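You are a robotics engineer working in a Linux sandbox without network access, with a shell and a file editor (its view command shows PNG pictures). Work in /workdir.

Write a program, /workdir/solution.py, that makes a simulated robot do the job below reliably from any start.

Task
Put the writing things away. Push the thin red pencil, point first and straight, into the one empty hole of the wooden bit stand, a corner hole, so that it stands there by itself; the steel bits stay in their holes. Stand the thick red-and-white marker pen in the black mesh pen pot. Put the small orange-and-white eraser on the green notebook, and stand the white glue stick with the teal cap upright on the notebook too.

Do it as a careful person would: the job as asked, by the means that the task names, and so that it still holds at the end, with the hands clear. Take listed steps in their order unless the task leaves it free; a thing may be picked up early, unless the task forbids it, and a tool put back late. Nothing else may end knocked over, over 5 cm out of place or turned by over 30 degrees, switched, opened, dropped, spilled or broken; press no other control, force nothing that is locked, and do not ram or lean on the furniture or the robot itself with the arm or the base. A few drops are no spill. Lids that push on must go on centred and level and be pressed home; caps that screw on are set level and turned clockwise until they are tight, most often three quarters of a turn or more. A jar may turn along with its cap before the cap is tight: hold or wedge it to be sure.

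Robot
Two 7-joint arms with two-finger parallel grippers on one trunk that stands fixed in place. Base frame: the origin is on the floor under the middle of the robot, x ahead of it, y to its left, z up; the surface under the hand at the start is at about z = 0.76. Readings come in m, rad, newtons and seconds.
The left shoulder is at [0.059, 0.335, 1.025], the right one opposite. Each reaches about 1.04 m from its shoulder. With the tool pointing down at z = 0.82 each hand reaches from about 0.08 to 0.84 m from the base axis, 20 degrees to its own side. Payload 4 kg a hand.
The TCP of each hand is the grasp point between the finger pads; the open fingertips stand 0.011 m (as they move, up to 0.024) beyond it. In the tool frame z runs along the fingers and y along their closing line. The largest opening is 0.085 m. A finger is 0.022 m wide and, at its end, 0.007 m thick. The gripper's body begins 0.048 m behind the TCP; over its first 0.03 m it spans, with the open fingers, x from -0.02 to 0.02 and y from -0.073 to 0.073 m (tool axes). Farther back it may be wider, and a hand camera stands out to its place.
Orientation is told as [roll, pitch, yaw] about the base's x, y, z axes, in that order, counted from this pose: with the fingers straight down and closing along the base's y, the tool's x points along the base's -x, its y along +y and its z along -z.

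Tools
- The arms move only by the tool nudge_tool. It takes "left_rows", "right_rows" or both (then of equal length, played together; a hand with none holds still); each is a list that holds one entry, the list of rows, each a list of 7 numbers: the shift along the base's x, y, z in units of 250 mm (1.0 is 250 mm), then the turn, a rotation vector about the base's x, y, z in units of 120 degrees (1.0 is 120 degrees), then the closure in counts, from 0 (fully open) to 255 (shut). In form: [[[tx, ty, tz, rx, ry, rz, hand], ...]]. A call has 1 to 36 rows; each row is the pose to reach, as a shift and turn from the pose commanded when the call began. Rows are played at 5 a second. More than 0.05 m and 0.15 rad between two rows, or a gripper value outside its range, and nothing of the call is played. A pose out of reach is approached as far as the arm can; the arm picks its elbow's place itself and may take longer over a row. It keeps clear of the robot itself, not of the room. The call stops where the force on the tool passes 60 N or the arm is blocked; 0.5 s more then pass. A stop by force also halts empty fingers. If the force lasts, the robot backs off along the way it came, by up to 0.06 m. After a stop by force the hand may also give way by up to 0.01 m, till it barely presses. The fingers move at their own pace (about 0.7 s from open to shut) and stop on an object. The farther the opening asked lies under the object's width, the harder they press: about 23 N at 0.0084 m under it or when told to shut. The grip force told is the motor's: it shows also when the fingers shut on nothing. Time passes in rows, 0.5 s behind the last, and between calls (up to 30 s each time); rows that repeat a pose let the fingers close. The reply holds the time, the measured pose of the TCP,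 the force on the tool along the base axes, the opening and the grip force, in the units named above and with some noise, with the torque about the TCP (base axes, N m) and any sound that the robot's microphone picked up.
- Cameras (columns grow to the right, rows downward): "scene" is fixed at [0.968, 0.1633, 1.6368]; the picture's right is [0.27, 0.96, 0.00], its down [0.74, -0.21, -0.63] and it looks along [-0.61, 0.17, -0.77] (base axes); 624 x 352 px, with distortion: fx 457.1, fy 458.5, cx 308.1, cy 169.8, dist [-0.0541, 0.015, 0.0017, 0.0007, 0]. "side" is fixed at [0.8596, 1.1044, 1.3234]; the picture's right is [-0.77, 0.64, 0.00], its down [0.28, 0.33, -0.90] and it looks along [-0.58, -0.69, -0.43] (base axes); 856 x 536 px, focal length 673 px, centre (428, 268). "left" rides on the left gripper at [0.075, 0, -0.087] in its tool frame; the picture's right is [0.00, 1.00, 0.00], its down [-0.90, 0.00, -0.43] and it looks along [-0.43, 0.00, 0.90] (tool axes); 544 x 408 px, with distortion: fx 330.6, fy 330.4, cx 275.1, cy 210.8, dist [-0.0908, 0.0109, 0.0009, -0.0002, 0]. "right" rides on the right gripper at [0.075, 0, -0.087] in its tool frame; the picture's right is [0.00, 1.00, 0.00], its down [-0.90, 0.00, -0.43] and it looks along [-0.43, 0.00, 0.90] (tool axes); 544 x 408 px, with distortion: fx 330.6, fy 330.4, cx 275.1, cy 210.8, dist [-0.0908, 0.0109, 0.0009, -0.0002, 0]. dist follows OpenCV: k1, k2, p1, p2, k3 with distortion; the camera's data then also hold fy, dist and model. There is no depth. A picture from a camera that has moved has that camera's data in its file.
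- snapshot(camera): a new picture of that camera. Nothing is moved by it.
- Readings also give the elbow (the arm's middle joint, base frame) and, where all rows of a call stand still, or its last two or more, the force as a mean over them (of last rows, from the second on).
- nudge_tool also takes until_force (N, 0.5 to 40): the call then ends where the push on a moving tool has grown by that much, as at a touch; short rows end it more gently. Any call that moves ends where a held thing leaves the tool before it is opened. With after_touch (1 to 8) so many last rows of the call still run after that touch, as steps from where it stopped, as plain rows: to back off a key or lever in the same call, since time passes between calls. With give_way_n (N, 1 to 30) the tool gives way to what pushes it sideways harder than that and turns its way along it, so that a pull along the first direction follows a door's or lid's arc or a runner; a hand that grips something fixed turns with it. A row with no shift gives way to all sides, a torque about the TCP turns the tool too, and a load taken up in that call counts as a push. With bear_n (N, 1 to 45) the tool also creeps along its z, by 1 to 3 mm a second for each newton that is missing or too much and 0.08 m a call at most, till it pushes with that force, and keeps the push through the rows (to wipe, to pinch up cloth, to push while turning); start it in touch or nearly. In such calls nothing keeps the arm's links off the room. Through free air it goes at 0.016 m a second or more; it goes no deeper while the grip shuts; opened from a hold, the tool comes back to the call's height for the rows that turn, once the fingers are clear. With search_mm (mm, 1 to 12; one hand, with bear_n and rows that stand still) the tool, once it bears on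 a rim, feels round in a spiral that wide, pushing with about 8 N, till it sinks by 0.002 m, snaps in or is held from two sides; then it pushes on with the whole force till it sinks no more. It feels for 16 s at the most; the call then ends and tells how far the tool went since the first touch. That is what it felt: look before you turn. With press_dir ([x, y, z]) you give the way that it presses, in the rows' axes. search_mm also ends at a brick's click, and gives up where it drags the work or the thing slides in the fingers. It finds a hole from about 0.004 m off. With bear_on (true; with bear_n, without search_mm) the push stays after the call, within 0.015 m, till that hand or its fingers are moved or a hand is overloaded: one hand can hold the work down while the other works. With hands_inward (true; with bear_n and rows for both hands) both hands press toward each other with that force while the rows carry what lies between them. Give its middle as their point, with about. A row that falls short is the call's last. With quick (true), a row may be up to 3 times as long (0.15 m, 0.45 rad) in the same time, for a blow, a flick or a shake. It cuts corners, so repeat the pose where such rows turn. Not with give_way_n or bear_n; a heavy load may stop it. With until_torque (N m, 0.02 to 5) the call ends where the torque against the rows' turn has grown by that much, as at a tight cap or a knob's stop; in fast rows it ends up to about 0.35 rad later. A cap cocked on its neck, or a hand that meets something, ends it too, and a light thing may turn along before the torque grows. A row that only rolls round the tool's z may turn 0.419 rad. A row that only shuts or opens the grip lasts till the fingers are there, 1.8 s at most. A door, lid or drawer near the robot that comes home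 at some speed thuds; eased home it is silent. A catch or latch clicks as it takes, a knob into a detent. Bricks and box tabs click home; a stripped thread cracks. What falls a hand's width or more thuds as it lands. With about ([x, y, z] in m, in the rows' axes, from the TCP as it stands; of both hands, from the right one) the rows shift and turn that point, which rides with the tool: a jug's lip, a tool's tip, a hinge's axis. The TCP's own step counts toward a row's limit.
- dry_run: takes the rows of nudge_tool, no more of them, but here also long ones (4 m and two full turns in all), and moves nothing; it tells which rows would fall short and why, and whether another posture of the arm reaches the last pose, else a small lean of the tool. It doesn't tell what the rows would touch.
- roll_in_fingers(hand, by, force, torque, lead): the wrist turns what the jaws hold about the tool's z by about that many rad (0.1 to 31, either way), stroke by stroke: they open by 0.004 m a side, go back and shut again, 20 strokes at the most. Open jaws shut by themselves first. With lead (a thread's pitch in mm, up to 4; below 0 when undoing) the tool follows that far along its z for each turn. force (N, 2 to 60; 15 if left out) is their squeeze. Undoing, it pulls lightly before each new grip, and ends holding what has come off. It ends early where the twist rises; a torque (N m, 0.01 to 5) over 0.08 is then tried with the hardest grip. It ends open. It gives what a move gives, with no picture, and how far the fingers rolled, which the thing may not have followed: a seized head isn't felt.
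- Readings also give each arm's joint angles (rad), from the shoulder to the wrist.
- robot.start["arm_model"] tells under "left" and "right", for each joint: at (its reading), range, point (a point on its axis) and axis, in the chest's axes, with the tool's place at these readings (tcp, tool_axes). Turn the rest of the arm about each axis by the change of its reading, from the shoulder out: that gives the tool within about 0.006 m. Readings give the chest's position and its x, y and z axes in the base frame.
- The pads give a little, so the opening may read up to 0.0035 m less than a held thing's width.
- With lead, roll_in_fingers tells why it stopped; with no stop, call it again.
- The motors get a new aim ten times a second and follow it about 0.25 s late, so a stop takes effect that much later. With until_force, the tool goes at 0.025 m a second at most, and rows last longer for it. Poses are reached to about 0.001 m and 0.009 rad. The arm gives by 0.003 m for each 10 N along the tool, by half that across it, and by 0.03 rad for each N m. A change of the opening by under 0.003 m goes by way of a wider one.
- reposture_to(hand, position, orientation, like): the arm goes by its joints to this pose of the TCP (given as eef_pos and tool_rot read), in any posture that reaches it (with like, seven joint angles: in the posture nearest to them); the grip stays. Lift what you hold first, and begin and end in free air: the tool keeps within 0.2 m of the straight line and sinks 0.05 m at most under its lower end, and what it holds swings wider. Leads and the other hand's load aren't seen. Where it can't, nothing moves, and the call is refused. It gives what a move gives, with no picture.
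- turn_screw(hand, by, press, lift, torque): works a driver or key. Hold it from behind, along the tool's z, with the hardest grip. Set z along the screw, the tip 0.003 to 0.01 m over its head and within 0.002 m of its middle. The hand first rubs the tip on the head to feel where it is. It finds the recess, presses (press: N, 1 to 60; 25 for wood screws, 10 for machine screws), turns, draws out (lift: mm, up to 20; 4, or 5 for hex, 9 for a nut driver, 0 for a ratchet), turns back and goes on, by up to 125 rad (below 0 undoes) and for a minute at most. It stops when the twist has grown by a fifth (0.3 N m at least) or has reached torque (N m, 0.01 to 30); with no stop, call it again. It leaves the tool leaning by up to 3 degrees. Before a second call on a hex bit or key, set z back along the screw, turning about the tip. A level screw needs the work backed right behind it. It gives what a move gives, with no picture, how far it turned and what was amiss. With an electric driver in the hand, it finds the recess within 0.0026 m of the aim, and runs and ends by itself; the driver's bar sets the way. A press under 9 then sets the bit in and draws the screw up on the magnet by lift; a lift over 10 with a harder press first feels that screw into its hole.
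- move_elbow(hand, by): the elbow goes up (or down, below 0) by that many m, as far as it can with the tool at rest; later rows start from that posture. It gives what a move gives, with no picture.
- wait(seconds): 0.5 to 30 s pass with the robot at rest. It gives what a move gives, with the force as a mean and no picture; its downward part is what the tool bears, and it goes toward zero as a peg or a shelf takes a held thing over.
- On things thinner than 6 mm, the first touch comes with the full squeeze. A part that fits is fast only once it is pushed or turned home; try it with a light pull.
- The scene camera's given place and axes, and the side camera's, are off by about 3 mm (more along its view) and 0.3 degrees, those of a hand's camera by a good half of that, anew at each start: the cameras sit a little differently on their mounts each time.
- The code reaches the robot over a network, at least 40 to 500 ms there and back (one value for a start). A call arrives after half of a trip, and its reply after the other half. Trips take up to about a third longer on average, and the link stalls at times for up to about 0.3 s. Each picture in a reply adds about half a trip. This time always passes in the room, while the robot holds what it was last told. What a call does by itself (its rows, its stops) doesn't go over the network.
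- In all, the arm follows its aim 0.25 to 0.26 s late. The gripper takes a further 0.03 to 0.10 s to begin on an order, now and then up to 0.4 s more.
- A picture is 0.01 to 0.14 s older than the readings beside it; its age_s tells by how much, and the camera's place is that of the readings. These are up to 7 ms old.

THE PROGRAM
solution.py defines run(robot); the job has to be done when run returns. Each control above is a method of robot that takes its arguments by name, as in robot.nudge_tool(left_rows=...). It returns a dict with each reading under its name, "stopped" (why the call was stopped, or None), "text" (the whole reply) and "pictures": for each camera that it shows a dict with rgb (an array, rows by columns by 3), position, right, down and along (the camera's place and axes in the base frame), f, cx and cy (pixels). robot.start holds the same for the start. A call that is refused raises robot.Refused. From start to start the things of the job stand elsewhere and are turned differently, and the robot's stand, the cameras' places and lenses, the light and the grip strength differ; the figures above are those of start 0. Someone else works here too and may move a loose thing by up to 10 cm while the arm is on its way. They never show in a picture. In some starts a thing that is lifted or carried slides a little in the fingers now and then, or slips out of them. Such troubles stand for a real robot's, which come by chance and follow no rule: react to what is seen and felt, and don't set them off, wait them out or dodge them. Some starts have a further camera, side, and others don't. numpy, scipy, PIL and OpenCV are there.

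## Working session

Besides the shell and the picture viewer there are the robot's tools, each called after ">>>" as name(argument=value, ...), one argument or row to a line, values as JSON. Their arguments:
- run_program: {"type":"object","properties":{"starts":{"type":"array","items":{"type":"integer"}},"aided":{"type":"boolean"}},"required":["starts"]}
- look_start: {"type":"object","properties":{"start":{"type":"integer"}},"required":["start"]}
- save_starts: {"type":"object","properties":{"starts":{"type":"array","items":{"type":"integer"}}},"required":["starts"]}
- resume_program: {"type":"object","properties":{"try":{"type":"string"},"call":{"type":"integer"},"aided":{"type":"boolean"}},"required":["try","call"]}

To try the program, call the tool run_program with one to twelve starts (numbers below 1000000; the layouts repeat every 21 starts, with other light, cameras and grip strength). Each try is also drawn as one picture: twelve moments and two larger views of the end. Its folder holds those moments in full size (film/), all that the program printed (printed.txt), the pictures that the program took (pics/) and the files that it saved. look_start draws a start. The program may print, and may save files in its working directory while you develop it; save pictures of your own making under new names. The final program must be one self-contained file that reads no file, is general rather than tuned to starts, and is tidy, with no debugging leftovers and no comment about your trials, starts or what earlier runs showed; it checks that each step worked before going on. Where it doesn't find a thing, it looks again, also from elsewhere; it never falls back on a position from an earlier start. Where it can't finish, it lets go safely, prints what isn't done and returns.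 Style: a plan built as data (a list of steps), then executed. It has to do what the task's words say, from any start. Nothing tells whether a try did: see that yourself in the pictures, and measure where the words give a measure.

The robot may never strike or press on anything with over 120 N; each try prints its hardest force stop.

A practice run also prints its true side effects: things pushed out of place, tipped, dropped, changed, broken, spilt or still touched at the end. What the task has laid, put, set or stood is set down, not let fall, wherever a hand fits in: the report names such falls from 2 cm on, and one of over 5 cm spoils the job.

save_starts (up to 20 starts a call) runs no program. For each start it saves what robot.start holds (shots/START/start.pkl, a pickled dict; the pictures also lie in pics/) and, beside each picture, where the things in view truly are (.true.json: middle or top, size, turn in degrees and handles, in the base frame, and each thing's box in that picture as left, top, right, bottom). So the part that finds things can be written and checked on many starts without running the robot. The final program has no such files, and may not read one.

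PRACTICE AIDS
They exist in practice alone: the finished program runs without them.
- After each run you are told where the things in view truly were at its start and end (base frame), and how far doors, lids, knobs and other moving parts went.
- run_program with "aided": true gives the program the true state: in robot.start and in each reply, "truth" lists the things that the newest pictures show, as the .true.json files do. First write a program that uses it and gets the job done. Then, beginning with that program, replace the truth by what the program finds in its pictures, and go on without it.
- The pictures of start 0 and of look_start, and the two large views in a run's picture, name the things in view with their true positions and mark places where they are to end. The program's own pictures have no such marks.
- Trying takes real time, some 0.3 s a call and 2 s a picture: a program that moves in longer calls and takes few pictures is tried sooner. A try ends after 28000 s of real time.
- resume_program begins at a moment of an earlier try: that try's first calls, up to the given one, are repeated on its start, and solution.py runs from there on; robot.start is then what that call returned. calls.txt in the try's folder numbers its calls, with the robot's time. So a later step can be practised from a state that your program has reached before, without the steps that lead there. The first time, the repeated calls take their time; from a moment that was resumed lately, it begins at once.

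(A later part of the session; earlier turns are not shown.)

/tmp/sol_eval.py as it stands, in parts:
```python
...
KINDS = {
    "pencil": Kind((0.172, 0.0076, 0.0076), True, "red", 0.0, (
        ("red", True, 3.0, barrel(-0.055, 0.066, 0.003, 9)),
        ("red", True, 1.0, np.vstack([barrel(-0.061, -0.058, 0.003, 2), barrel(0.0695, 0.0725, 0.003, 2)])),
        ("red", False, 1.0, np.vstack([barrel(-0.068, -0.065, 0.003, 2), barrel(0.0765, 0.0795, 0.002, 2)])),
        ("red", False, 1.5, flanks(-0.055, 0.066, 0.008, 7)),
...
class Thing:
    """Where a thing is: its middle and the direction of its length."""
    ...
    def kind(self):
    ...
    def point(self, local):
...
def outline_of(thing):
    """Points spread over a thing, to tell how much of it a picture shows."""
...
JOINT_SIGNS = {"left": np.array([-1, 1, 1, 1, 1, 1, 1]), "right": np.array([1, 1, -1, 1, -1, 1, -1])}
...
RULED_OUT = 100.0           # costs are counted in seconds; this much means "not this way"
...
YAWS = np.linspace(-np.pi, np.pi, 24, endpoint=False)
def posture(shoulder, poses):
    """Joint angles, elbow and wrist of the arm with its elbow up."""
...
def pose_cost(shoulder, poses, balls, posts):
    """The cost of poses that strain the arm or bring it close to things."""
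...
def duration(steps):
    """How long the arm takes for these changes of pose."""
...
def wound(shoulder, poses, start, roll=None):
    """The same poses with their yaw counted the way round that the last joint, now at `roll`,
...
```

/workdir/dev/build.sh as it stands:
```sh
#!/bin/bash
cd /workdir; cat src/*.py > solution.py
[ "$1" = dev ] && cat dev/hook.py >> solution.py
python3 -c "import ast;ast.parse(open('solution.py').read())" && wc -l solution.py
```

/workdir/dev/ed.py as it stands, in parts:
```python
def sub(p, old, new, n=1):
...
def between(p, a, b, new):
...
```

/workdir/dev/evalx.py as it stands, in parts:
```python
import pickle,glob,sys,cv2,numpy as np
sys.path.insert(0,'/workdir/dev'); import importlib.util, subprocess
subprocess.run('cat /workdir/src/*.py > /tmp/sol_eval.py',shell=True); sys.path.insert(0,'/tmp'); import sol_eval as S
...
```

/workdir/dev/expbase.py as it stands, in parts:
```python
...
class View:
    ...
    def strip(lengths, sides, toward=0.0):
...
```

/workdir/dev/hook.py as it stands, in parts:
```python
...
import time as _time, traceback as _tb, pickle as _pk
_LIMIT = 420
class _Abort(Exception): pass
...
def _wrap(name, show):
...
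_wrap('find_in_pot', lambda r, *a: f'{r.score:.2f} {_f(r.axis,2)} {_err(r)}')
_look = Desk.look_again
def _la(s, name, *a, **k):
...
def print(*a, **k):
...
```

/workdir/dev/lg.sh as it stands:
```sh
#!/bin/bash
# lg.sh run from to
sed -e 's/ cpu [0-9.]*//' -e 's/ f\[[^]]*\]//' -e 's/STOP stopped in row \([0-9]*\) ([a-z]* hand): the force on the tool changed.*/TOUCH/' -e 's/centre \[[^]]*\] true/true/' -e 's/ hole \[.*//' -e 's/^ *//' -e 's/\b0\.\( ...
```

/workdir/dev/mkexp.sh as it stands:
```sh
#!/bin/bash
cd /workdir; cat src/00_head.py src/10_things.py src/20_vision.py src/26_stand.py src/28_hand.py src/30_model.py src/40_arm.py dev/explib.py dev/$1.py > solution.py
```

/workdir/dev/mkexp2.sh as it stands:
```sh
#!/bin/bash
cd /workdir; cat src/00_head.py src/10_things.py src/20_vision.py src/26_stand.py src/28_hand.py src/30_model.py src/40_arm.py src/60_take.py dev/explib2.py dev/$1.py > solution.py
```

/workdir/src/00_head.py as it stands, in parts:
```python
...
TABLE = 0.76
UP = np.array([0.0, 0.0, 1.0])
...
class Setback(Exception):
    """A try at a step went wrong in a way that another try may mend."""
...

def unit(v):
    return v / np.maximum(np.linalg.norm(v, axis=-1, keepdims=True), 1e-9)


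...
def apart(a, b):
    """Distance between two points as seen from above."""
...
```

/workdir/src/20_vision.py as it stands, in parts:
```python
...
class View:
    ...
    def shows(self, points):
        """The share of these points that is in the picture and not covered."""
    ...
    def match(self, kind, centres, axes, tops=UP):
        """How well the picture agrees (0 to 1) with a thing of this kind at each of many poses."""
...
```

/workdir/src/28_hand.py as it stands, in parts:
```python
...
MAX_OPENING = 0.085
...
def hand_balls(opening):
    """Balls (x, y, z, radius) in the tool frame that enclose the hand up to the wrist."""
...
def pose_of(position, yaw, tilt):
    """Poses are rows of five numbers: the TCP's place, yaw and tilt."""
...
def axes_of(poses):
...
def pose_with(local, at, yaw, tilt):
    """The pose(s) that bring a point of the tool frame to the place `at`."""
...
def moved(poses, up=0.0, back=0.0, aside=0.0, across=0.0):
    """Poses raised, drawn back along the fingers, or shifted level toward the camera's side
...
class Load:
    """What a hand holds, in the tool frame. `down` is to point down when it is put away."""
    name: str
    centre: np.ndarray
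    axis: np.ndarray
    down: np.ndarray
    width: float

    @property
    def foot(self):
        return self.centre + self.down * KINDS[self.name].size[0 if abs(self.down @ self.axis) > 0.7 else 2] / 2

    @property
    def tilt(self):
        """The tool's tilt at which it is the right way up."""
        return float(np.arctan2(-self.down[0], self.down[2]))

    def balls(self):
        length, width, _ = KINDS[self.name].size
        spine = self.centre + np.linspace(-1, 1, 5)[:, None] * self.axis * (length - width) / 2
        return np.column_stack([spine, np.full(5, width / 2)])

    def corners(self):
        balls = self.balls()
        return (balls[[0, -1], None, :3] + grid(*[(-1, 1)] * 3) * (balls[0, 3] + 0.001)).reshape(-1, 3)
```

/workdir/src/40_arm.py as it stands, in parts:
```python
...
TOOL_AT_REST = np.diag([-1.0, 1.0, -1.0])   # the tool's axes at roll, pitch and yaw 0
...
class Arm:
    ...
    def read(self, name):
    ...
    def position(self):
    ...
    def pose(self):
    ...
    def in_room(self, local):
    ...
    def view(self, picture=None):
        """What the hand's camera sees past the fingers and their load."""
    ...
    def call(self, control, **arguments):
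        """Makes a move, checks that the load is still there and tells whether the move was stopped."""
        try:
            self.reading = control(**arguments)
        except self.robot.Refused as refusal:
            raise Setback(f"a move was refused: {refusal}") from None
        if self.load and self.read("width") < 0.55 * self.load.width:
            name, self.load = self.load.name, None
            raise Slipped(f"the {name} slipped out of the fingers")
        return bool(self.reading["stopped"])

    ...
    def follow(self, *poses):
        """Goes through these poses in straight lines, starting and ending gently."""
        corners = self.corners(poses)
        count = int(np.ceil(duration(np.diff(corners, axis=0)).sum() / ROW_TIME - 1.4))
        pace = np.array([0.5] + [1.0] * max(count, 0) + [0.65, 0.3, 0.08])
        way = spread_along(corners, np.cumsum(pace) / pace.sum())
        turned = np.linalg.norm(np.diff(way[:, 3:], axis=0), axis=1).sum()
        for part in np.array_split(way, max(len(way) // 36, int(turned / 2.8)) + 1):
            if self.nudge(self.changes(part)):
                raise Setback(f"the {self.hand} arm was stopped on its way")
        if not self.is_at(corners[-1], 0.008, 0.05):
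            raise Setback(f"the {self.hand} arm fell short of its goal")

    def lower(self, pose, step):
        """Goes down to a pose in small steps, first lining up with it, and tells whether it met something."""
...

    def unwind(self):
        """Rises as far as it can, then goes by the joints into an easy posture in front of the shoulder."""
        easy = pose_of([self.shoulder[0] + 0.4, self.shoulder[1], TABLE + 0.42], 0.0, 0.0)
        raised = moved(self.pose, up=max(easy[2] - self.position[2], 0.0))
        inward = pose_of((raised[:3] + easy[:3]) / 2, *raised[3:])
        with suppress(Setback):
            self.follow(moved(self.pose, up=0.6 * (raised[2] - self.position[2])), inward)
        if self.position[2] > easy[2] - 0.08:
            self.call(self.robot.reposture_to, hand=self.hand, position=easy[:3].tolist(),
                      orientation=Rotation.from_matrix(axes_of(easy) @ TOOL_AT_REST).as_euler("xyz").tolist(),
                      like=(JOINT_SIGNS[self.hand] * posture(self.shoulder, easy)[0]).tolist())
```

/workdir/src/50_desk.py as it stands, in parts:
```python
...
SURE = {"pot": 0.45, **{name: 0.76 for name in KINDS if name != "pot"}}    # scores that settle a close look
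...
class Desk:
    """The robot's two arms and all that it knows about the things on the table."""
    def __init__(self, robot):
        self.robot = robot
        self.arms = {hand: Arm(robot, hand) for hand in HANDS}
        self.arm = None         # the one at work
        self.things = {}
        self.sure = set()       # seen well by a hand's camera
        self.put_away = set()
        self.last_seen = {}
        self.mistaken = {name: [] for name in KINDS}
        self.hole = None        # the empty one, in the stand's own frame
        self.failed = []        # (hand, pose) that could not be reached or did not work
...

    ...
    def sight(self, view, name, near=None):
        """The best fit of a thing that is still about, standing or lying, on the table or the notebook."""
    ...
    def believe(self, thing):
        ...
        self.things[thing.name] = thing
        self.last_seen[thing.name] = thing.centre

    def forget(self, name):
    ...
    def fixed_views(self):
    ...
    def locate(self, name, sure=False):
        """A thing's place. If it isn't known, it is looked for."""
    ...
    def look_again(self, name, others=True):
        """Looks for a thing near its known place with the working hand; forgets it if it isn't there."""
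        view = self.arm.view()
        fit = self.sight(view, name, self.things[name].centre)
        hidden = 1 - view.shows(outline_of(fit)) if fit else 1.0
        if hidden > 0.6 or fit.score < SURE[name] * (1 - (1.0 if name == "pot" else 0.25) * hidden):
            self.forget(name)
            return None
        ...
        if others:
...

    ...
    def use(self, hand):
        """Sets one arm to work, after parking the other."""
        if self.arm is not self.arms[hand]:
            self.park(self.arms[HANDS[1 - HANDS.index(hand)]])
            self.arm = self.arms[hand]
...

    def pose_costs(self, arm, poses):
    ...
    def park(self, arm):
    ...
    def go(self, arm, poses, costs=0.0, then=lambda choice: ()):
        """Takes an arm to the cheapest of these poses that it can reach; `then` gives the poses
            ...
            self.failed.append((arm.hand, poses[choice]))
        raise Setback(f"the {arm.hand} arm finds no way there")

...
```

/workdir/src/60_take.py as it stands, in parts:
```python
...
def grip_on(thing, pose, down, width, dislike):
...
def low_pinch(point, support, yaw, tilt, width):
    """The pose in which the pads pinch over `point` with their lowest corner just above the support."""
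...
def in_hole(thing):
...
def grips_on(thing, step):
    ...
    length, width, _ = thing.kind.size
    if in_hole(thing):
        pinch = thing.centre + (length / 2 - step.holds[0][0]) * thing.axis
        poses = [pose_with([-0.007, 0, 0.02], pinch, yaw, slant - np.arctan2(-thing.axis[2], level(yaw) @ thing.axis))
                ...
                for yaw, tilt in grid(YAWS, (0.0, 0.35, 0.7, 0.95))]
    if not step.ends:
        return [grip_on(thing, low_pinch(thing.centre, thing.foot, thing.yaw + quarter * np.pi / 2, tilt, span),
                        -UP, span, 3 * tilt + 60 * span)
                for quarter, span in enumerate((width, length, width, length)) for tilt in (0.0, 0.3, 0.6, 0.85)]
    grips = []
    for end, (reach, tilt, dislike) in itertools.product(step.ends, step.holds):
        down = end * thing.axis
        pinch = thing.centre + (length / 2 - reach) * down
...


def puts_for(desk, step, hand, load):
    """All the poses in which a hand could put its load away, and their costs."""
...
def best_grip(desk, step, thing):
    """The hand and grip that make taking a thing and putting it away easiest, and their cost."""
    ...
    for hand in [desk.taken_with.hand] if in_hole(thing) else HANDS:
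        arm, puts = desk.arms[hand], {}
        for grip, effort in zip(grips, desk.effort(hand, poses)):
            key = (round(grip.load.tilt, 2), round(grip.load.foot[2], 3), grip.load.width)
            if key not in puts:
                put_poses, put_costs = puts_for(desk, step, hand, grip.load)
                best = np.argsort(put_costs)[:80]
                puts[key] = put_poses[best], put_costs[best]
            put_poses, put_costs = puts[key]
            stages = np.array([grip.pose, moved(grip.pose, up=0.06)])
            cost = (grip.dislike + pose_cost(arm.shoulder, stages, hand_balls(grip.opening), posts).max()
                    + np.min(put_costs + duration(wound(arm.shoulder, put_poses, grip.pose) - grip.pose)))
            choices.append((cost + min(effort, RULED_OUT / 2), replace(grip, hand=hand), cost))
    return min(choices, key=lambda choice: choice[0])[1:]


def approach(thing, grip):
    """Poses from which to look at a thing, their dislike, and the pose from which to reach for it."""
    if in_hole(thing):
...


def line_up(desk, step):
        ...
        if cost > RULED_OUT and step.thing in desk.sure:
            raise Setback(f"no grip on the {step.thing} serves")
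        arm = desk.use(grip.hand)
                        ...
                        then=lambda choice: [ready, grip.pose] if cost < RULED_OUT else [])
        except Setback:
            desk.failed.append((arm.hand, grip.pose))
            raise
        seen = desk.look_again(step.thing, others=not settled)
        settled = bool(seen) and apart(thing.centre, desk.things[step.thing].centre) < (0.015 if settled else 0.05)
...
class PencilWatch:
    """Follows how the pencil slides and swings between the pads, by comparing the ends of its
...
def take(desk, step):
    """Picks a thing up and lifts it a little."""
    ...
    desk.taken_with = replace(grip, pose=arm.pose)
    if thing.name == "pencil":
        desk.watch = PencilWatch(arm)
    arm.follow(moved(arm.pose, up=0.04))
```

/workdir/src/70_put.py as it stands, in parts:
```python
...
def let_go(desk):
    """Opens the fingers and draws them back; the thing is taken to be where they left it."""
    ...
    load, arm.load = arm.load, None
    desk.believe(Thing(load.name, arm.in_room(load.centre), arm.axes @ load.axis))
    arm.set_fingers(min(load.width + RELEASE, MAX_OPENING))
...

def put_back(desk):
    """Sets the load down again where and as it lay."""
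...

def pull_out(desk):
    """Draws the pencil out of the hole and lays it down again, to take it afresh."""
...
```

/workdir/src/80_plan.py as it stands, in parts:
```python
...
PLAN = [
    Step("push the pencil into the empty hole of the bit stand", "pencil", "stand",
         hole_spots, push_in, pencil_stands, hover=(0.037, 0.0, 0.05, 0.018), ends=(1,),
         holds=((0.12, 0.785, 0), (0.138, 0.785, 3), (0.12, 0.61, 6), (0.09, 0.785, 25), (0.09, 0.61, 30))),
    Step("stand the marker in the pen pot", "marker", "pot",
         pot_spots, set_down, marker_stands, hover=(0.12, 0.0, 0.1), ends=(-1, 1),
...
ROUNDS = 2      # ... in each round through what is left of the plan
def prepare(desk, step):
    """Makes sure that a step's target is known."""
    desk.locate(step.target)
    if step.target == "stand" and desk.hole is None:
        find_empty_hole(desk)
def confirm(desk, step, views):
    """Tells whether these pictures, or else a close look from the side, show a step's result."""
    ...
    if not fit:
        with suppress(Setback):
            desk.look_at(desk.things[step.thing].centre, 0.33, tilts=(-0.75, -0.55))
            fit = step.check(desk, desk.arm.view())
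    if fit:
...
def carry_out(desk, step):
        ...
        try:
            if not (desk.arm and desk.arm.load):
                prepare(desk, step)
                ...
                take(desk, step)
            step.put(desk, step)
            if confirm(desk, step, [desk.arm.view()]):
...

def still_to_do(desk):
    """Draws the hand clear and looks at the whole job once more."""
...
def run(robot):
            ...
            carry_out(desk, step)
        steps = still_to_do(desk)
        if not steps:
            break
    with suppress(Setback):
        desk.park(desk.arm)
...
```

```bash
cd /workdir && cat > /tmp/e1.py <<'E'
import sys; sys.path.insert(0,'/workdir/dev')
from ed import *
sub('src/00_head.py','''def unit(v):''','''class Awkward(Setback):
    """A thing lies so that no grip serves to put it away."""


def unit(v):''')
between('src/40_arm.py','    def unwind(self):',None,'''    def raise_elbow(self, pose):
        """Goes by the joints to a pose in free air, into the posture for which the routes are planned."""
        with suppress(self.robot.Refused):
            self.reading = self.robot.reposture_to(
                hand=self.hand, position=pose[:3].tolist(),
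                orientation=Rotation.from_matrix(axes_of(pose) @ TOOL_AT_REST).as_euler("xyz").tolist(),
                like=(JOINT_SIGNS[self.hand] * posture(self.shoulder, pose)[0]).tolist())

    def unwind(self):
        """Rises as far as it can, then goes into an easy posture in front of the shoulder."""
        easy = pose_of([self.shoulder[0] + 0.4, self.shoulder[1], TABLE + 0.42], 0.0, 0.0)
        raised = moved(self.pose, up=max(easy[2] - self.position[2], 0.0))
        inward = pose_of((raised[:3] + easy[:3]) / 2, *raised[3:])
        with suppress(Stalled):
            self.follow(moved(self.pose, up=0.6 * (raised[2] - self.position[2])), inward)
        if self.position[2] > easy[2] - 0.08:
            self.raise_elbow(easy)
''')
sub('src/00_head.py','''class Awkward(''','''class Stalled(Setback):
    """An arm didn't get where it was to go."""


class Awkward(''')
sub('src/40_arm.py','raise Setback(f"a move was','raise Stalled(f"a move was')
sub('src/40_arm.py','raise Setback(f"the {self.hand} arm was stopped','raise Stalled(f"the {self.hand} arm was stopped')
sub('src/40_arm.py','raise Setback(f"the {self.hand} arm fell','raise Stalled(f"the {self.hand} arm fell')
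sub('src/50_desk.py','raise Setback(f"the {arm.hand} arm finds no way','raise Stalled(f"the {arm.hand} arm finds no way')
sub('src/50_desk.py','''        if self.arm is not self.arms[hand]:
''','''        for arm in () if self.arm else self.arms.values():
            if abs(arm.read("joint angles")[2]) > 0.9:
                arm.raise_elbow(arm.pose)
        if self.arm is not self.arms[hand]:
''')
sub('src/50_desk.py','''        self.last_seen = {}
''','''        self.first_seen = {}
        self.last_seen = {}
''')
sub('src/50_desk.py','''        self.last_seen[thing.name] = thing.centre
''','''        self.first_seen.setdefault(thing.name, thing)
        self.last_seen[thing.name] = thing.centre
''')
between('src/50_desk.py','        view = self.arm.view()\n        fit = self.sight(view, name, self.things','            self.forget(name)','''        view, known = self.arm.view(), self.things[name]
        fit = self.sight(view, name, known.centre)
        hidden = 1 - view.shows(outline_of(fit)) if fit else 1.0
        needed = SURE[name] * (1 - 0.25 * hidden)
        if name == "pot":
            unmoved = name in self.sure and apart(fit.centre, known.centre) < 0.012
            needed = SURE[name] * (1 - hidden) * (0.5 if unmoved else 1.0)
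        if hidden > 0.6 or fit.score < needed:
''')
sub('src/28_hand.py','''    @property
    def foot(self):
        return self.centre + self.down * KINDS[self.name].size[0 if abs(self.down @ self.axis) > 0.7 else 2] / 2
''','''    @property
    def endwise(self):
        return abs(self.down @ self.axis) > 0.7

    @property
    def foot(self):
        return self.centre + self.down * KINDS[self.name].size[0 if self.endwise else 2] / 2
''')
sub('src/28_hand.py','''    def balls(self):
        length''','''    def at(self, pose):
        """The thing, as it is with the hand in this pose."""
        return Thing(self.name, pose[:3] + axes_of(pose) @ self.centre, axes_of(pose) @ self.axis)

    def balls(self):
        length''')
between('src/60_take.py','    if not step.ends:','    grips = []','''    if not step.ends:
        return [grip_on(thing, low_pinch(thing.point([shift, 0, 0]), thing.foot, thing.yaw + turn, tilt, span),
                        -UP, span, 3 * tilt + 60 * span + 50 * abs(shift))
                for turn, span in zip(np.pi / 2 * np.arange(4), (width, length) * 2) if span < MAX_OPENING
                for shift in ((0.0, -0.22 * length, 0.22 * length) if thing.kind.round else (0.0,))
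                for tilt in (0.0, 0.3, 0.6, 0.85)]
''')
between('src/60_take.py','        arm, puts = desk.arms[hand], {}','def approach','''        arm, puts = desk.arms[hand], {}
        for grip, effort in zip(grips, desk.effort(hand, poses)):
            stages = np.array([grip.pose, moved(grip.pose, up=0.06)])
            cost = grip.dislike + pose_cost(arm.shoulder, stages, hand_balls(grip.opening), posts).max()
            if step.target:
                key = (round(grip.load.tilt, 2), round(grip.load.foot[2], 3), grip.load.width)
                if key not in puts:
                    put_poses, put_costs = puts_for(desk, step, hand, grip.load)
                    best = np.argsort(put_costs)[:80]
                    puts[key] = put_poses[best], put_costs[best]
                put_poses, put_costs = puts[key]
                cost += np.min(put_costs + duration(wound(arm.shoulder, put_poses, grip.pose) - grip.pose))
            choices.append((cost + min(effort, RULED_OUT / 2), replace(grip, hand=hand), cost))
    return min(choices, key=lambda choice: choice[0])[1:]


''')
sub('src/60_take.py','raise Setback(f"no grip on','raise Awkward(f"no grip on')
sub('src/60_take.py','''        except Setback:
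            desk.failed.append((arm.hand, grip.pose))
            raise
''','''        except Stalled:
            desk.failed.append((arm.hand, grip.pose))
            raise
        if settled and in_hole(thing):
            return grip
''')
between('src/60_take.py','    if in_hole(thing):\n        pull_out',None,'''    if thing.name == "pencil":
        desk.watch = PencilWatch(arm)
    if in_hole(thing):
        pull_out(desk)
        return take(desk, step)
    desk.taken_with = replace(grip, pose=arm.pose)
    arm.follow(moved(arm.pose, up=0.04))


def fetch(desk, step):
    """Gets a step's thing into a hand, held so that it can be put away."""
    load = desk.arm and desk.arm.load
    if load and load.name == step.thing and load.endwise == bool(step.ends):
        return
    if load:
        put_back(desk)
    prepare(desk, step)
    desk.locate("pot", sure=True)
    try:
        take(desk, step)
    except Awkward:
        take(desk, replace(step, target=None, ends=()))
        lay_anew(desk, step)
        take(desk, step)
''')
between('src/70_put.py','def put_back(desk):','def pull_out','''def lay_down(desk, poses, costs=0.0):
    """Lowers the load at the cheapest of these poses until it touches, and lets go."""
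    arm = desk.arm
    desk.go(arm, moved(poses, up=0.04), costs)
    arm.lower(moved(arm.pose, up=-0.055), step=0.003)
    let_go(desk)


def put_back(desk):
    """Sets the load down again where and as it lay."""
    first = desk.taken_with
    lay_down(desk, pose_of(first.pose[:3], first.pose[3], first.pose[4] + desk.arm.load.tilt - first.load.tilt))


def lay_anew(desk, step):
    """Sets the load down where it was at first, turned so that a grip serves for its step."""
    arm, load, first = desk.arm, desk.arm.load, desk.first_seen[step.thing]
    turns = YAWS[::2]
    yaws = arm.pose[3] + first.yaw - load.at(arm.pose).yaw + turns
    poses = pose_with(load.foot, np.append(first.centre[:2], TABLE), yaws, load.tilt)
    costs = np.array([best_grip(desk, step, load.at(pose))[1] for pose in poses])
    lay_down(desk, poses, costs + 30 * np.abs(np.sin(turns)) + desk.pose_costs(arm, poses))


''')
sub('src/70_put.py','Thing(load.name, arm.in_room(load.centre), arm.axes @ load.axis)','load.at(arm.pose)')
between('src/80_plan.py','            if not (desk.arm and desk.arm.load):','            step.put','            fetch(desk, step)\n')
sub('src/80_plan.py','    desk.locate(step.target)\n','    desk.locate(step.target, sure=step.target == "pot")\n')
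E
python3 /tmp/e1.py && grep -n "sure" src/*.py | cut -c1-140
```

```text
src/26_stand.py:58:    """Where the rear and the front end of the pencil's paint seem to be, measured from where the
src/40_arm.py:79:        closure = min(round((MAX_OPENING - self.opening) * 3000), 255)
src/40_arm.py:80:        return {f"{self.hand}_rows": [[[*row, closure] for row in (changes / ROW_UNITS).tolist()]]}
src/50_desk.py:18:        self.sure = set()       # seen well by a hand's camera
src/50_desk.py:33:                     for camera, picture in pictures.items()], [name for name in KINDS if name not in self.sure])
src/50_desk.py:67:        self.sure.discard(name)
src/50_desk.py:81:                self.sure.add(name)
src/50_desk.py:111:    def locate(self, name, sure=False):
src/50_desk.py:115:            if name in self.things and sure and name not in self.sure:
src/50_desk.py:134:            unmoved = name in self.sure and apart(fit.centre, known.centre) < 0.012
src/50_desk.py:140:        self.sure.add(name)
src/60_take.py:119:        if cost > RULED_OUT and step.thing in desk.sure:
src/60_take.py:148:        self.along = np.nan_to_num(self.measure(arm.view())[0], nan=PAINT_END)
src/60_take.py:152:    def measure(self, view):
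src/60_take.py:157:        along, beside = self.measure(view)
src/60_take.py:213:    desk.locate("pot", sure=True)
src/80_plan.py:36:    """Makes sure that a step's target is known."""
src/80_plan.py:37:    desk.locate(step.target, sure=step.target == "pot")
```

```bash
cd /workdir && cat > /tmp/e2.py <<'E'
import sys; sys.path.insert(0,'/workdir/dev')
from ed import *
sub('src/60_take.py','''    if thing.name == "pencil":
        desk.watch''','''    if thing.name == "pencil" and arm.load.endwise:
        desk.watch''')
sub('src/60_take.py','''    desk.locate("pot", sure=True)
''','''    with suppress(Setback):
        desk.locate("pot", sure=True)
''')
between('src/80_plan.py','def still_to_do',None,'''def withdraw(desk):
    """Sets down whatever is still held, if need be right under the hand, and draws the hand clear."""
    arm = desk.arm
    with suppress(Setback):
        if arm.load:
            put_back(desk)
    with suppress(Setback):
        if arm.load:
            arm.lower(moved(arm.pose, up=TABLE - arm.position[2]), step=0.005)
            let_go(desk)
    with suppress(Setback):
        desk.park(arm)


def still_to_do(desk):
    """Looks at the whole job once more and gives the steps whose result isn't there."""
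    withdraw(desk)
    views = desk.fixed_views()
    return [step for step in PLAN if step.thing not in desk.put_away or not confirm(desk, step, views)]


def run(robot):
    desk, steps = Desk(robot), PLAN
    for _ in range(ROUNDS):
        for step in steps:
            carry_out(desk, step)
        steps = still_to_do(desk)
    withdraw(desk)
    for step in steps:
        print(f"NOT DONE: {step.words}")
''')
sub('src/80_plan.py','''        steps = still_to_do(desk)
''','''        steps = still_to_do(desk)
        if not steps:
            break
''')
sub('dev/hook.py','_LIMIT = 420','_LIMIT = 520')
sub('dev/hook.py',"_look = Desk.look_again","_wrap('lay_anew', lambda r, *a: 'LAID ANEW')\n_look = Desk.look_again")
E
python3 /tmp/e2.py && dev/build.sh dev && python3 dev/mc.py turn 1 | tail -1
cat > dev/sum.py <<'E'
# one line per run folder: printed messages, time, final truth
import sys,glob,re,pickle,numpy as np
for d in sorted(glob.glob(f'/workdir/runs/{sys.argv[1]}_start*'),key=lambda d:int(d.split('start')[-1])):
    log=open(d+'/log.txt').read(); t=re.findall(r'#\d+ t([\d.]+)',log)
    msgs=[]; now=0
    for l in log.splitlines():
        m=re.match(r'#(\d+) t([\d.]+)',l)
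        if m: now=f'#{m[1]}'
        if l.startswith('>>>'): msgs.append(f"{now} {l[3:].strip()}")
        if 'LAID ANEW' in l: msgs.append(f'{now} ANEW')
        if 'Traceback' in l: msgs.append('CRASH')
    print(d.split('/')[-1],t[-1] if t else '', 'lost',log.count('LOST'),'dry',log.count(' dry '),'|','; '.join(msgs))
E
```

```text
1791 solution.py
{'pencil': 0.09, 'marker': 0.04, 'eraser': 0.0, 'glue': 0.0}
```

>>> run_program(
  starts=[2,4,7,35,36,40,45,43],
  aided=true,
)

```text
start 2: the program ran to its end; ended at 218 s after 142 calls; force stops 0; side effects: none; picture: runs/035_start2/film.png
truly, at the start (base frame, m): pencil middle [0.544, 0.092, 0.764], turned -135.0 degrees; stand hole for the size eight star bit top [0.661, 0.086, 0.77], turned -135.0 degrees; marker pen middle [0.686, 0.233, 0.769], turned -135.0 degrees; pen pot middle [0.321, -0.083, 0.809], turned 14.0 degrees; eraser middle [0.808, 0.434, 0.766], turned 93.0 degrees; notebook middle [0.859, 0.159, 0.766], turned 45.0 degrees; glue stick middle [0.431, -0.052, 0.808], turned -30.0 degrees; small cross bit middle [0.593, 0.018, 0.783], turned -45.0 degrees; narrow flat bit middle [0.612, -0.001, 0.783], turned -45.0 degrees; size twenty star bit middle [0.61, 0.035, 0.783], turned -45.0 degrees; four millimetre hex bit middle [0.629, 0.016, 0.783], turned -45.0 degrees; left slotted screw middle [0.615, -0.207, 0.777], turned -129.0 degrees; right slotted screw middle [0.6, -0.226, 0.777], turned -129.0 degrees; right cross screw middle [0.63, -0.189, 0.777], turned -129.0 degrees; size fifteen star bit middle [0.627, 0.052, 0.783], turned -45.0 degrees; left cross screw middle [0.645, -0.17, 0.777], turned -129.0 degrees
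truly, at the end (base frame, m): pencil middle [0.662, 0.082, 0.856], turned 122.0 degrees; stand hole for the size eight star bit top [0.661, 0.085, 0.77], turned -135.0 degrees; marker pen middle [0.323, -0.078, 0.831], turned -132.0 degrees; pen pot middle [0.321, -0.083, 0.809], turned 14.0 degrees; eraser middle [0.824, 0.195, 0.779], turned 45.0 degrees; notebook middle [0.859, 0.159, 0.766], turned 45.0 degrees; glue stick middle [0.885, 0.14, 0.821], turned 61.0 degrees; right lamp switch middle [0.606, -0.911, 1.124], turned to 9.0 degrees (shut -9.0, open 9.0); ring light switch middle [0.646, -0.872, 1.124], turned to 9.0 degrees (shut -9.0, open 9.0)
truly, parts that move: right lamp switch turns from -9 (shut) to 9 (open) degrees: 9 at the start, 9 to 9 on the way, 9 at the end; ring light switch turns from -9 (shut) to 9 (open) degrees: 9 at the start, 9 to 9 on the way, 9 at the end

start 4: the program ran to its end; ended at 199 s after 146 calls; force stops 0; side effects: none; picture: runs/035_start4/film.png
truly, at the start (base frame, m): pencil middle [0.509, 0.057, 0.764], turned -135.0 degrees; stand hole for the size eight star bit top [0.626, 0.05, 0.77], turned -135.0 degrees; marker pen middle [0.651, 0.198, 0.769], turned -135.0 degrees; pen pot middle [0.414, -0.187, 0.809], turned 49.0 degrees; eraser middle [0.843, 0.456, 0.766], turned -116.0 degrees; notebook middle [0.919, -0.022, 0.766], turned -51.0 degrees; glue stick middle [0.365, -0.133, 0.808], turned -35.0 degrees; small cross bit middle [0.558, -0.018, 0.783], turned -45.0 degrees; narrow flat bit middle [0.576, -0.036, 0.783], turned -45.0 degrees; size twenty star bit middle [0.575, -0.001, 0.783], turned -45.0 degrees; four millimetre hex bit middle [0.593, -0.019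, 0.783], turned -45.0 degrees; right slotted screw middle [0.564, -0.261, 0.777], turned -129.0 degrees; screw test block middle [0.587, -0.233, 0.77], turned -129.0 degrees; size fifteen star bit middle [0.592, 0.016, 0.783], turned -45.0 degrees; three millimetre hex bit middle [0.61, -0.002, 0.783], turned -45.0 degrees; bit stand middle [0.601, 0.007, 0.769], turned -135.0 degrees
truly, at the end (base frame, m): pencil middle [0.627, 0.045, 0.856], turned 119.0 degrees; stand hole for the size eight star bit top [0.626, 0.048, 0.77], turned -135.0 degrees; marker pen middle [0.408, -0.182, 0.831], turned -97.0 degrees; pen pot middle [0.414, -0.187, 0.809], turned 49.0 degrees; eraser middle [0.863, -0.029, 0.779], turned 156.0 degrees; notebook middle [0.919, -0.022, 0.766], turned -51.0 degrees; glue stick middle [0.928, 0.008, 0.821], turned 174.0 degrees; right lamp switch middle [0.571, -0.947, 1.124], turned to 9.0 degrees (shut -9.0, open 9.0); ring light switch middle [0.61, -0.907, 1.124], turned to 9.0 degrees (shut -9.0, open 9.0); left lamp switch middle [0.65, -0.868, 1.124], turned to 9.0 degrees (shut -9.0, open 9.0)
truly, parts that move: right lamp switch turns from -9 (shut) to 9 (open) degrees: 9 at the start, 9 to 9 on the way, 9 at the end; ring light switch turns from -9 (shut) to 9 (open) degrees: 9 at the start, 9 to 9 on the way, 9 at the end; left lamp switch turns from -9 (shut) to 9 (open) degrees: 9 at the start, 9 to 9 on the way, 9 at the end
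  the marker slipped out of the fingers
  the glue slipped out of the fingers
  the glue slipped out of the fingers

start 7: the program ran to its end; ended at 523 s after 527 calls; force stops 0; side effects: none; picture: runs/035_start7/film.png
truly, at the start (base frame, m): pencil middle [0.544, 0.092, 0.764], turned -135.0 degrees; stand hole for the size eight star bit top [0.661, 0.086, 0.77], turned -135.0 degrees; marker pen middle [0.686, 0.233, 0.769], turned -135.0 degrees; pen pot middle [0.38, -0.02, 0.809], turned -106.0 degrees; eraser middle [0.928, 0.424, 0.766], turned 153.0 degrees; notebook middle [0.9, 0.192, 0.766], turned -37.0 degrees; glue stick middle [0.417, -0.112, 0.808], turned -82.0 degrees; small cross bit middle [0.593, 0.018, 0.783], turned -45.0 degrees; narrow flat bit middle [0.612, -0.001, 0.783], turned -45.0 degrees
truly, at the end (base frame, m): pencil middle [0.664, 0.075, 0.856], turned 118.0 degrees; stand hole for the size eight star bit top [0.663, 0.079, 0.77], turned -137.0 degrees; marker pen middle [0.379, -0.012, 0.831], turned -89.0 degrees; pen pot middle [0.38, -0.019, 0.809], turned -106.0 degrees; eraser middle [0.893, 0.391, 0.766], turned 152.0 degrees; notebook middle [0.9, 0.192, 0.766], turned -37.0 degrees; glue stick middle [0.851, 0.173, 0.821], turned 180.0 degrees; right lamp switch middle [0.606, -0.911, 1.124], turned to 9.0 degrees (shut -9.0, open 9.0); pocket pry bar middle [1.089, 0.183, 0.764], turned -137.0 degrees; flat bit middle [1.097, 0.191, 0.766], turned -137.0 degrees; pry bar cover plate middle [1.098, 0.191, 0.768], turned -137.0 degrees; ring light switch middle [0.646, -0.872, 1.124], turned to 9.0 degrees (shut -9.0, open 9.0)
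truly, parts that move: right lamp switch turns from -9 (shut) to 9 (open) degrees: 9 at the start, 9 to 9 on the way, 9 at the end; ring light switch turns from -9 (shut) to 9 (open) degrees: 9 at the start, 9 to 9 on the way, 9 at the end
  the pencil slipped out of the fingers
  the left arm fell short of its goal
  and the left arm fell short of its goal
  the marker slipped out of the fingers
  the marker slipped out of the fingers
  the marker slipped out of the fingers
  the eraser slipped out of the fingers
  the eraser slipped out of the fingers
  the eraser doesn't stay where it was seen
  the eraser doesn't stay where it was seen
  the eraser doesn't stay where it was seen
  the eraser doesn't stay where it was seen
  the eraser doesn't stay where it was seen
ABORT

start 35: the program ran to its end; ended at 361 s after 310 calls; force stops 0; side effects: none; picture: runs/035_start35/film.png
truly, at the start (base frame, m): pencil middle [0.509, 0.057, 0.764], turned -135.0 degrees; stand hole for the size eight star bit top [0.626, 0.05, 0.77], turned -135.0 degrees; marker pen middle [0.651, 0.198, 0.769], turned -135.0 degrees; pen pot middle [0.335, -0.171, 0.809], turned -73.0 degrees; eraser middle [0.727, 0.27, 0.766], turned 126.0 degrees; notebook middle [0.868, -0.03, 0.766], turned 54.0 degrees; glue stick middle [0.495, 0.089, 0.808], turned 123.0 degrees; small cross bit middle [0.558, -0.018, 0.783], turned -45.0 degrees; narrow flat bit middle [0.576, -0.036, 0.783], turned -45.0 degrees; left slotted screw middle [0.579, -0.243, 0.777], turned -129.0 degrees; right slotted screw middle [0.564, -0.261, 0.777], turned -129.0 degrees; screw test block middle [0.587, -0.233, 0.77], turned -129.0 degrees; size twenty star bit middle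 [0.575, -0.001, 0.783], turned -45.0 degrees; four millimetre hex bit middle [0.593, -0.019, 0.783], turned -45.0 degrees; size fifteen star bit middle [0.592, 0.016, 0.783], turned -45.0 degrees; three millimetre hex bit middle [0.61, -0.002, 0.783], turned -45.0 degrees
truly, at the end (base frame, m): pencil middle [0.522, -0.036, 0.764], turned 65.0 degrees; stand hole for the size eight star bit top [0.623, 0.051, 0.77], turned -134.0 degrees; marker pen middle [0.303, -0.199, 0.831], turned -129.0 degrees; pen pot middle [0.305, -0.194, 0.809], turned -80.0 degrees; eraser middle [0.817, 0.011, 0.779], turned 127.0 degrees; notebook middle [0.868, -0.03, 0.766], turned 54.0 degrees; glue stick middle [0.872, -0.03, 0.821], turned -167.0 degrees; right lamp switch middle [0.571, -0.947, 1.124], turned to 9.0 degrees (shut -9.0, open 9.0); ring light switch middle [0.61, -0.907, 1.124], turned to 9.0 degrees (shut -9.0, open 9.0); left lamp switch middle [0.65, -0.868, 1.124], turned to 9.0 degrees (shut -9.0, open 9.0)
truly, parts that move: right lamp switch turns from -9 (shut) to 9 (open) degrees: 9 at the start, 9 to 9 on the way, 9 at the end; ring light switch turns from -9 (shut) to 9 (open) degrees: 9 at the start, 9 to 9 on the way, 9 at the end; left lamp switch turns from -9 (shut) to 9 (open) degrees: 9 at the start, 9 to 9 on the way, 9 at the end
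  the pencil slipped out of the fingers
  the fingers missed the pencil
  the left arm finds no way there
  the left arm fell short of its goal
  and the left arm fell short of its goal
  the fingers missed the pencil
  the fingers missed the pencil
  the fingers missed the pencil
  the left arm finds no way there
  the fingers missed the pencil
  the fingers missed the pencil
  the left arm fell short of its goal
  and the left arm fell short of its goal
  the pencil doesn't meet the stand where it should
  and the pencil slipped out of the fingers
NOT DONE: push the pencil into the empty hole of the bit stand

start 36: the program ran to its end; ended at 521 s after 353 calls; force stops 0; side effects: marker is still touched; picture: runs/035_start36/film.png
truly, at the start (base frame, m): pencil middle [0.544, -0.049, 0.764], turned -135.0 degrees; stand hole for the size eight star bit top [0.661, -0.056, 0.77], turned -135.0 degrees; marker pen middle [0.686, 0.092, 0.769], turned -135.0 degrees; pen pot middle [0.537, -0.262, 0.809], turned -13.0 degrees; eraser middle [0.776, 0.228, 0.766], turned -57.0 degrees; notebook middle [0.875, 0.006, 0.766], turned 49.0 degrees; glue stick middle [0.531, -0.012, 0.808], turned -165.0 degrees; small cross bit middle [0.593, -0.124, 0.783], turned -45.0 degrees; narrow flat bit middle [0.612, -0.142, 0.783], turned -45.0 degrees; size twenty star bit middle [0.61, -0.107, 0.783], turned -45.0 degrees; four millimetre hex bit middle [0.629, -0.125, 0.783], turned -45.0 degrees; left slotted screw middle [0.615, -0.349, 0.777], turned -129.0 degrees; right cross screw middle [0.63, -0.33, 0.777], turned -129.0 degrees; size fifteen star bit middle [0.627, -0.09, 0.783], turned -45.0 degrees; left cross screw middle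 [0.645, -0.311, 0.777], turned -129.0 degrees; screw test block middle [0.622, -0.339, 0.77], turned -129.0 degrees
truly, at the end (base frame, m): pencil middle [0.663, -0.061, 0.856], turned 111.0 degrees; stand hole for the size eight star bit top [0.662, -0.058, 0.77], turned -136.0 degrees; marker pen middle [0.534, -0.328, 0.93], turned 180.0 degrees; pen pot middle [0.537, -0.262, 0.809], turned -13.0 degrees; eraser middle [0.776, 0.228, 0.766], turned -57.0 degrees; notebook middle [0.875, 0.006, 0.766], turned 49.0 degrees; glue stick middle [0.531, -0.012, 0.808], turned -165.0 degrees; left slotted screw middle [0.615, -0.349, 0.777], turned -129.0 degrees; right cross screw middle [0.63, -0.33, 0.777], turned -129.0 degrees; screw test block middle [0.622, -0.339, 0.77], turned -129.0 degrees; left cross screw middle [0.645, -0.311, 0.777], turned -129.0 degrees; narrow flat bit middle [0.611, -0.143, 0.783], turned -46.0 degrees; small cross bit middle [0.593, -0.125, 0.783], turned -46.0 degrees; magnetic bit handle middle [0.714, -0.268, 0.771], turned -44.0 degrees; four millimetre hex bit middle [0.628, -0.127, 0.783], turned -46.0 degrees; three millimetre hex bit middle [0.646, -0.11, 0.783], turned -46.0 degrees
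  the pot doesn't stay where it was seen
  the pot is nowhere to be seen
  the pot doesn't stay where it was seen
ABORT

start 40: the program ran to its end; ended at 129 s after 95 calls; force stops 0; side effects: none; picture: runs/035_start40/film.png
truly, at the start (base frame, m): pencil middle [0.544, 0.021, 0.764], turned -135.0 degrees; stand hole for the size eight star bit top [0.661, 0.015, 0.77], turned -135.0 degrees; marker pen middle [0.686, 0.163, 0.769], turned -135.0 degrees; pen pot middle [0.4, -0.081, 0.809], turned -59.0 degrees; eraser middle [0.617, 0.153, 0.766], turned 51.0 degrees; notebook middle [0.881, 0.038, 0.766], turned -136.0 degrees; glue stick middle [0.37, -0.192, 0.808], turned -119.0 degrees; size fifteen star bit middle [0.627, -0.019, 0.783], turned -45.0 degrees; size twenty star bit middle [0.61, -0.036, 0.783], turned -45.0 degrees; size ten star bit middle [0.644, -0.002, 0.783], turned -45.0 degrees; small cross bit middle [0.593, -0.053, 0.783], turned -45.0 degrees; bit stand middle [0.636, -0.028, 0.769], turned -135.0 degrees; four millimetre hex bit middle [0.629, -0.054, 0.783], turned -45.0 degrees; three millimetre hex bit middle [0.646, -0.037, 0.783], turned -45.0 degrees; two and a half millimetre hex bit middle [0.663, -0.02, 0.783], turned -45.0 degrees; narrow flat bit middle [0.612, -0.071, 0.783], turned -45.0 degrees
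truly, at the end (base frame, m): pencil middle [0.663, 0.011, 0.856], turned 130.0 degrees; stand hole for the size eight star bit top [0.661, 0.015, 0.77], turned -135.0 degrees; marker pen middle [0.398, -0.083, 0.831], turned -132.0 degrees; pen pot middle [0.4, -0.081, 0.809], turned -59.0 degrees; eraser middle [0.841, 0.075, 0.779], turned -1.0 degrees; notebook middle [0.881, 0.038, 0.766], turned -136.0 degrees; glue stick middle [0.893, 0.022, 0.821], turned 179.0 degrees; right lamp switch middle [0.606, -0.982, 1.124], turned to 9.0 degrees (shut -9.0, open 9.0)
truly, parts that move: right lamp switch turns from -9 (shut) to 9 (open) degrees: 9 at the start, 9 to 9 on the way, 9 at the end

start 45: the program ran to its end; ended at 285 s after 164 calls; force stops 0; side effects: none; picture: runs/035_start45/film.png
truly, at the start (base frame, m): pencil middle [0.58, -0.014, 0.764], turned -135.0 degrees; stand hole for the size eight star bit top [0.697, -0.021, 0.77], turned -135.0 degrees; marker pen middle [0.721, 0.127, 0.769], turned -135.0 degrees; pen pot middle [0.354, -0.182, 0.809], turned 43.0 degrees; eraser middle [0.873, 0.152, 0.766], turned -66.0 degrees; notebook middle [0.964, -0.115, 0.766], turned -150.0 degrees; glue stick middle [0.535, -0.183, 0.808], turned -143.0 degrees; small cross bit middle [0.629, -0.088, 0.783], turned -45.0 degrees; screw test block middle [0.658, -0.304, 0.77], turned -129.0 degrees; narrow flat bit middle [0.647, -0.107, 0.783], turned -45.0 degrees
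truly, at the end (base frame, m): pencil middle [0.7, -0.02, 0.856], turned -126.0 degrees; stand hole for the size eight star bit top [0.699, -0.024, 0.77], turned -137.0 degrees; marker pen middle [0.359, -0.174, 0.831], turned -131.0 degrees; pen pot middle [0.354, -0.182, 0.809], turned 43.0 degrees; eraser middle [0.913, -0.095, 0.779], turned -131.0 degrees; notebook middle [0.964, -0.115, 0.766], turned -150.0 degrees; glue stick middle [0.96, -0.169, 0.821], turned 157.0 degrees
  the left arm fell short of its goal
  and the left arm fell short of its goal
  the pencil isn't where it belongs
  the left arm finds no way there

start 43: the program ran to its end; ended at 521 s after 472 calls; force stops 0; side effects: none; picture: runs/035_start43/film.png
truly, at the start (base frame, m): pencil middle [0.37, 0.45, 0.764], turned -90.0 degrees; stand hole for the size eight star bit top [0.457, 0.528, 0.77], turned -90.0 degrees; marker pen middle [0.37, 0.65, 0.769], turned -90.0 degrees; pen pot middle [0.453, 0.314, 0.809], turned -82.0 degrees; eraser middle [0.473, 0.959, 0.766], turned 131.0 degrees; notebook middle [0.625, 0.685, 0.766], turned -54.0 degrees; glue stick middle [0.337, 0.176, 0.808], turned 101.0 degrees; size fifteen star bit middle [0.457, 0.48, 0.783], turned 0.0 degrees; size ten star bit middle [0.457, 0.504, 0.783], turned 0.0 degrees; size twenty star bit middle [0.457, 0.456, 0.783], turned 0.0 degrees; three millimetre hex bit middle [0.483, 0.48, 0.783], turned 0.0 degrees; two and a half millimetre hex bit middle [0.483, 0.504, 0.783], turned 0.0 degrees; four millimetre hex bit middle [0.483, 0.456, 0.783], turned 0.0 degrees; small cross bit middle [0.457, 0.432, 0.783], turned 0.0 degrees; two millimetre hex bit middle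 [0.483, 0.528, 0.783], turned 0.0 degrees; narrow flat bit middle [0.483, 0.432, 0.783], turned 0.0 degrees
truly, at the end (base frame, m): pencil middle [0.454, 0.529, 0.856], turned -9.0 degrees; stand hole for the size eight star bit top [0.457, 0.528, 0.77], turned -90.0 degrees; marker pen middle [0.453, 0.318, 0.831], turned 70.0 degrees; pen pot middle [0.453, 0.314, 0.809], turned -82.0 degrees; eraser middle [0.473, 0.959, 0.766], turned 131.0 degrees; notebook middle [0.625, 0.685, 0.766], turned -54.0 degrees; glue stick middle [0.585, 0.65, 0.821], turned 106.0 degrees; pry bar cover plate middle [0.691, 0.912, 0.768], turned -92.0 degrees; flat bit middle [0.691, 0.91, 0.766], turned -92.0 degrees; pocket pry bar middle [0.691, 0.9, 0.764], turned -92.0 degrees; cross bit middle [0.69, 0.876, 0.766], turned -92.0 degrees; two millimetre hex bit middle [0.483, 0.528, 0.783], turned 0.0 degrees; size ten star bit middle [0.457, 0.504, 0.783], turned 0.0 degrees
  the eraser doesn't stay where it was seen
  the eraser doesn't stay where it was seen
  the eraser doesn't stay where it was seen
  the eraser doesn't stay where it was seen
  the eraser doesn't stay where it was seen
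  the eraser doesn't stay where it was seen
ABORT
```

```bash
cd /workdir && python3 dev/sum.py 035 | cut -c1-330; n=$(dev/lg.sh 035_start43 1 2000 | grep -n "LOST eraser" | head -1 | cut -d: -f1); dev/lg.sh 035_start43 $((n-5)) $((n+16)); echo; n=$(dev/lg.sh 035_start7 1 2000 | grep -n "LOST eraser" | head -1 | cut -d: -f1); dev/lg.sh 035_start7 $((n-4)) $((n+14))
```

```text
035_start2 217.9 lost 0 dry 0 | 
035_start4 198.6 lost 0 dry 0 | #57 the marker slipped out of the fingers; #107 the glue slipped out of the fingers; #121 the glue slipped out of the fingers
035_start7 518.7 lost 53 dry 0 | #18 the pencil slipped out of the fingers; #58 the left arm fell short of its goal; #59 and the left arm fell short of its goal; #102 the marker slipped out of the fingers; #116 the marker slipped out of the fingers; #130 the marker slipped out of the fingers; #166 the eraser slipped out of the f
035_start35 361.2 lost 17 dry 0 | #41 the pencil slipped out of the fingers; #62 the fingers missed the pencil; #66 the left arm finds no way there; #68 the left arm fell short of its goal; #69 and the left arm fell short of its goal; #77 the fingers missed the pencil; #87 the fingers missed the pencil; #191 the fingers missed t
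035_start36 517.0 lost 34 dry 0 | #87 the pot doesn't stay where it was seen; #211 the pot is nowhere to be seen; #273 the pot doesn't stay where it was seen; #348 ABORT
035_start40 129.2 lost 0 dry 0 | 
035_start43 515.7 lost 67 dry 0 | #110 the eraser doesn't stay where it was seen; #169 the eraser doesn't stay where it was seen; #226 the eraser doesn't stay where it was seen; #285 the eraser doesn't stay where it was seen; #346 the eraser doesn't stay where it was seen; #405 the eraser doesn't stay where it was seen; #466 ABO
035_start45 284.0 lost 0 dry 0 | #42 the left arm fell short of its goal; #43 and the left arm fell short of its goal; #73 the pencil isn't where it belongs; #86 the left arm finds no way there
find_in_pot .79 [.04 .02 -1.00] err [1 -2 1]
see marker .79 [.454 .316] up err [1 -2 1]
best_grip left [.47 .96 .78 7.02 .30] w0.062 cost 7.6
best_route to [.43 .92 .92 .73 .20] cost 5.6
#56 t110.0 nudge l n24 p[.4268 .9236 .9216] y42 t11 w0.0855 q[-.3 .8 .2 1.2 .2]
LOST eraser .47 shows 1.00 err [17 -25 0] 157.2
see eraser .89 [.469 .961] err [-4 2 0] 1.4
best_grip left [.47 .96 .78 7.02 .30] w0.062 cost 7.6
best_route to [.43 .92 .92 .74 .20] cost .0
#62 t115.6 nudge l n4 p[.4291 .9228 .9219] y42 t11 w0.0855 q[-.3 .8 .2 1.2 .2]
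LOST eraser .66 shows 1.00 err [-1 -1 0] 1.5
see eraser .89 [.469 .961] err [-4 2 0] 2.7
best_grip left [.47 .96 .78 7.05 .30] w0.062 cost 7.6
best_route to [.43 .92 .92 .76 .20] cost .0
#68 t121.0 nudge l n4 p[.4305 .9215 .9228] y44 t12 w0.0855 q[-.3 .9 .2 1.2 .1]
LOST eraser .54 shows 1.00 err [-1 -1 0] 1.2
see eraser .89 [.469 .961] err [-4 2 0] 2.7
best_grip left [.47 .96 .78 7.05 .30] w0.062 cost 7.6
best_route to [.43 .92 .92 .76 .20] cost .0
#74 t126.4 nudge l n4 p[.4269 .9221 .9214] y44 t12 w0.0855 q[-.3 .9 .2 1.2 .2]
LOST eraser .53 shows 1.00 err [-3 -6 0] -24.5
see eraser .89 [.469 .961] err [-4 2 0] 1.2

see marker .84 [.380 -.014] up err [1 -2 1]
best_grip left [.92 .43 .79 5.86 .85] w0.022 cost 6.3
best_route to [.82 .47 .88 -.42 .70] cost 4.5
#153 t219.1 nudge l n20 p[.8155 .4725 .8746] y-24 t40 w0.0483 q[-.3 1.1 -.4 .6 1.1]
LOST eraser .65 shows 1.00 err [2 3 0] .4
see eraser .88 [.930 .426] err [2 2 0] -3.4
best_grip left [.92 .43 .79 5.75 .85] w0.022 cost 6.3
best_route to [.81 .50 .85 -.53 .90] cost .4
#159 t223.3 nudge l n5 p[.8069 .4986 .8498] y-30 t52 w0.0483 q[-.6 1.2 -.4 .5 1.5]
see eraser .78 [.931 .427] err [3 3 0] .9
best_grip left [.92 .43 .79 5.83 .85] w0.022 cost 6.3
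best_route to [.92 .43 .81 -.46 .85] cost 1.1
#162 t226.5 nudge l n7 p[.9220 .4306 .8105] y-26 t48 w0.0483 q[-.4 .7 -.4 .6 1.2]
see eraser .85 [.928 .427] err [0 3 0] -.7
best_grip left [.92 .43 .79 5.80 .85] w0.022 cost 6.3
#164 t229.2 nudge l n6 uf p[.9178 .4330 .7843] y-28 t49 w0.0483 q[-.5 .7 -.4 .6 1.3]
#165 t230.5 nudge l n1 p[.9178 .4326 .7847] y-28 t49 w0.0223 q[-.5 .7 -.4 .6 1.3]
#166 t232.1 nudge l n4 p[.9177 .4320 .8247] y-28 t49 w0.0 q[-.4 .7 -.4 .6 1.2]
>>>   the eraser slipped out of the fingers
```

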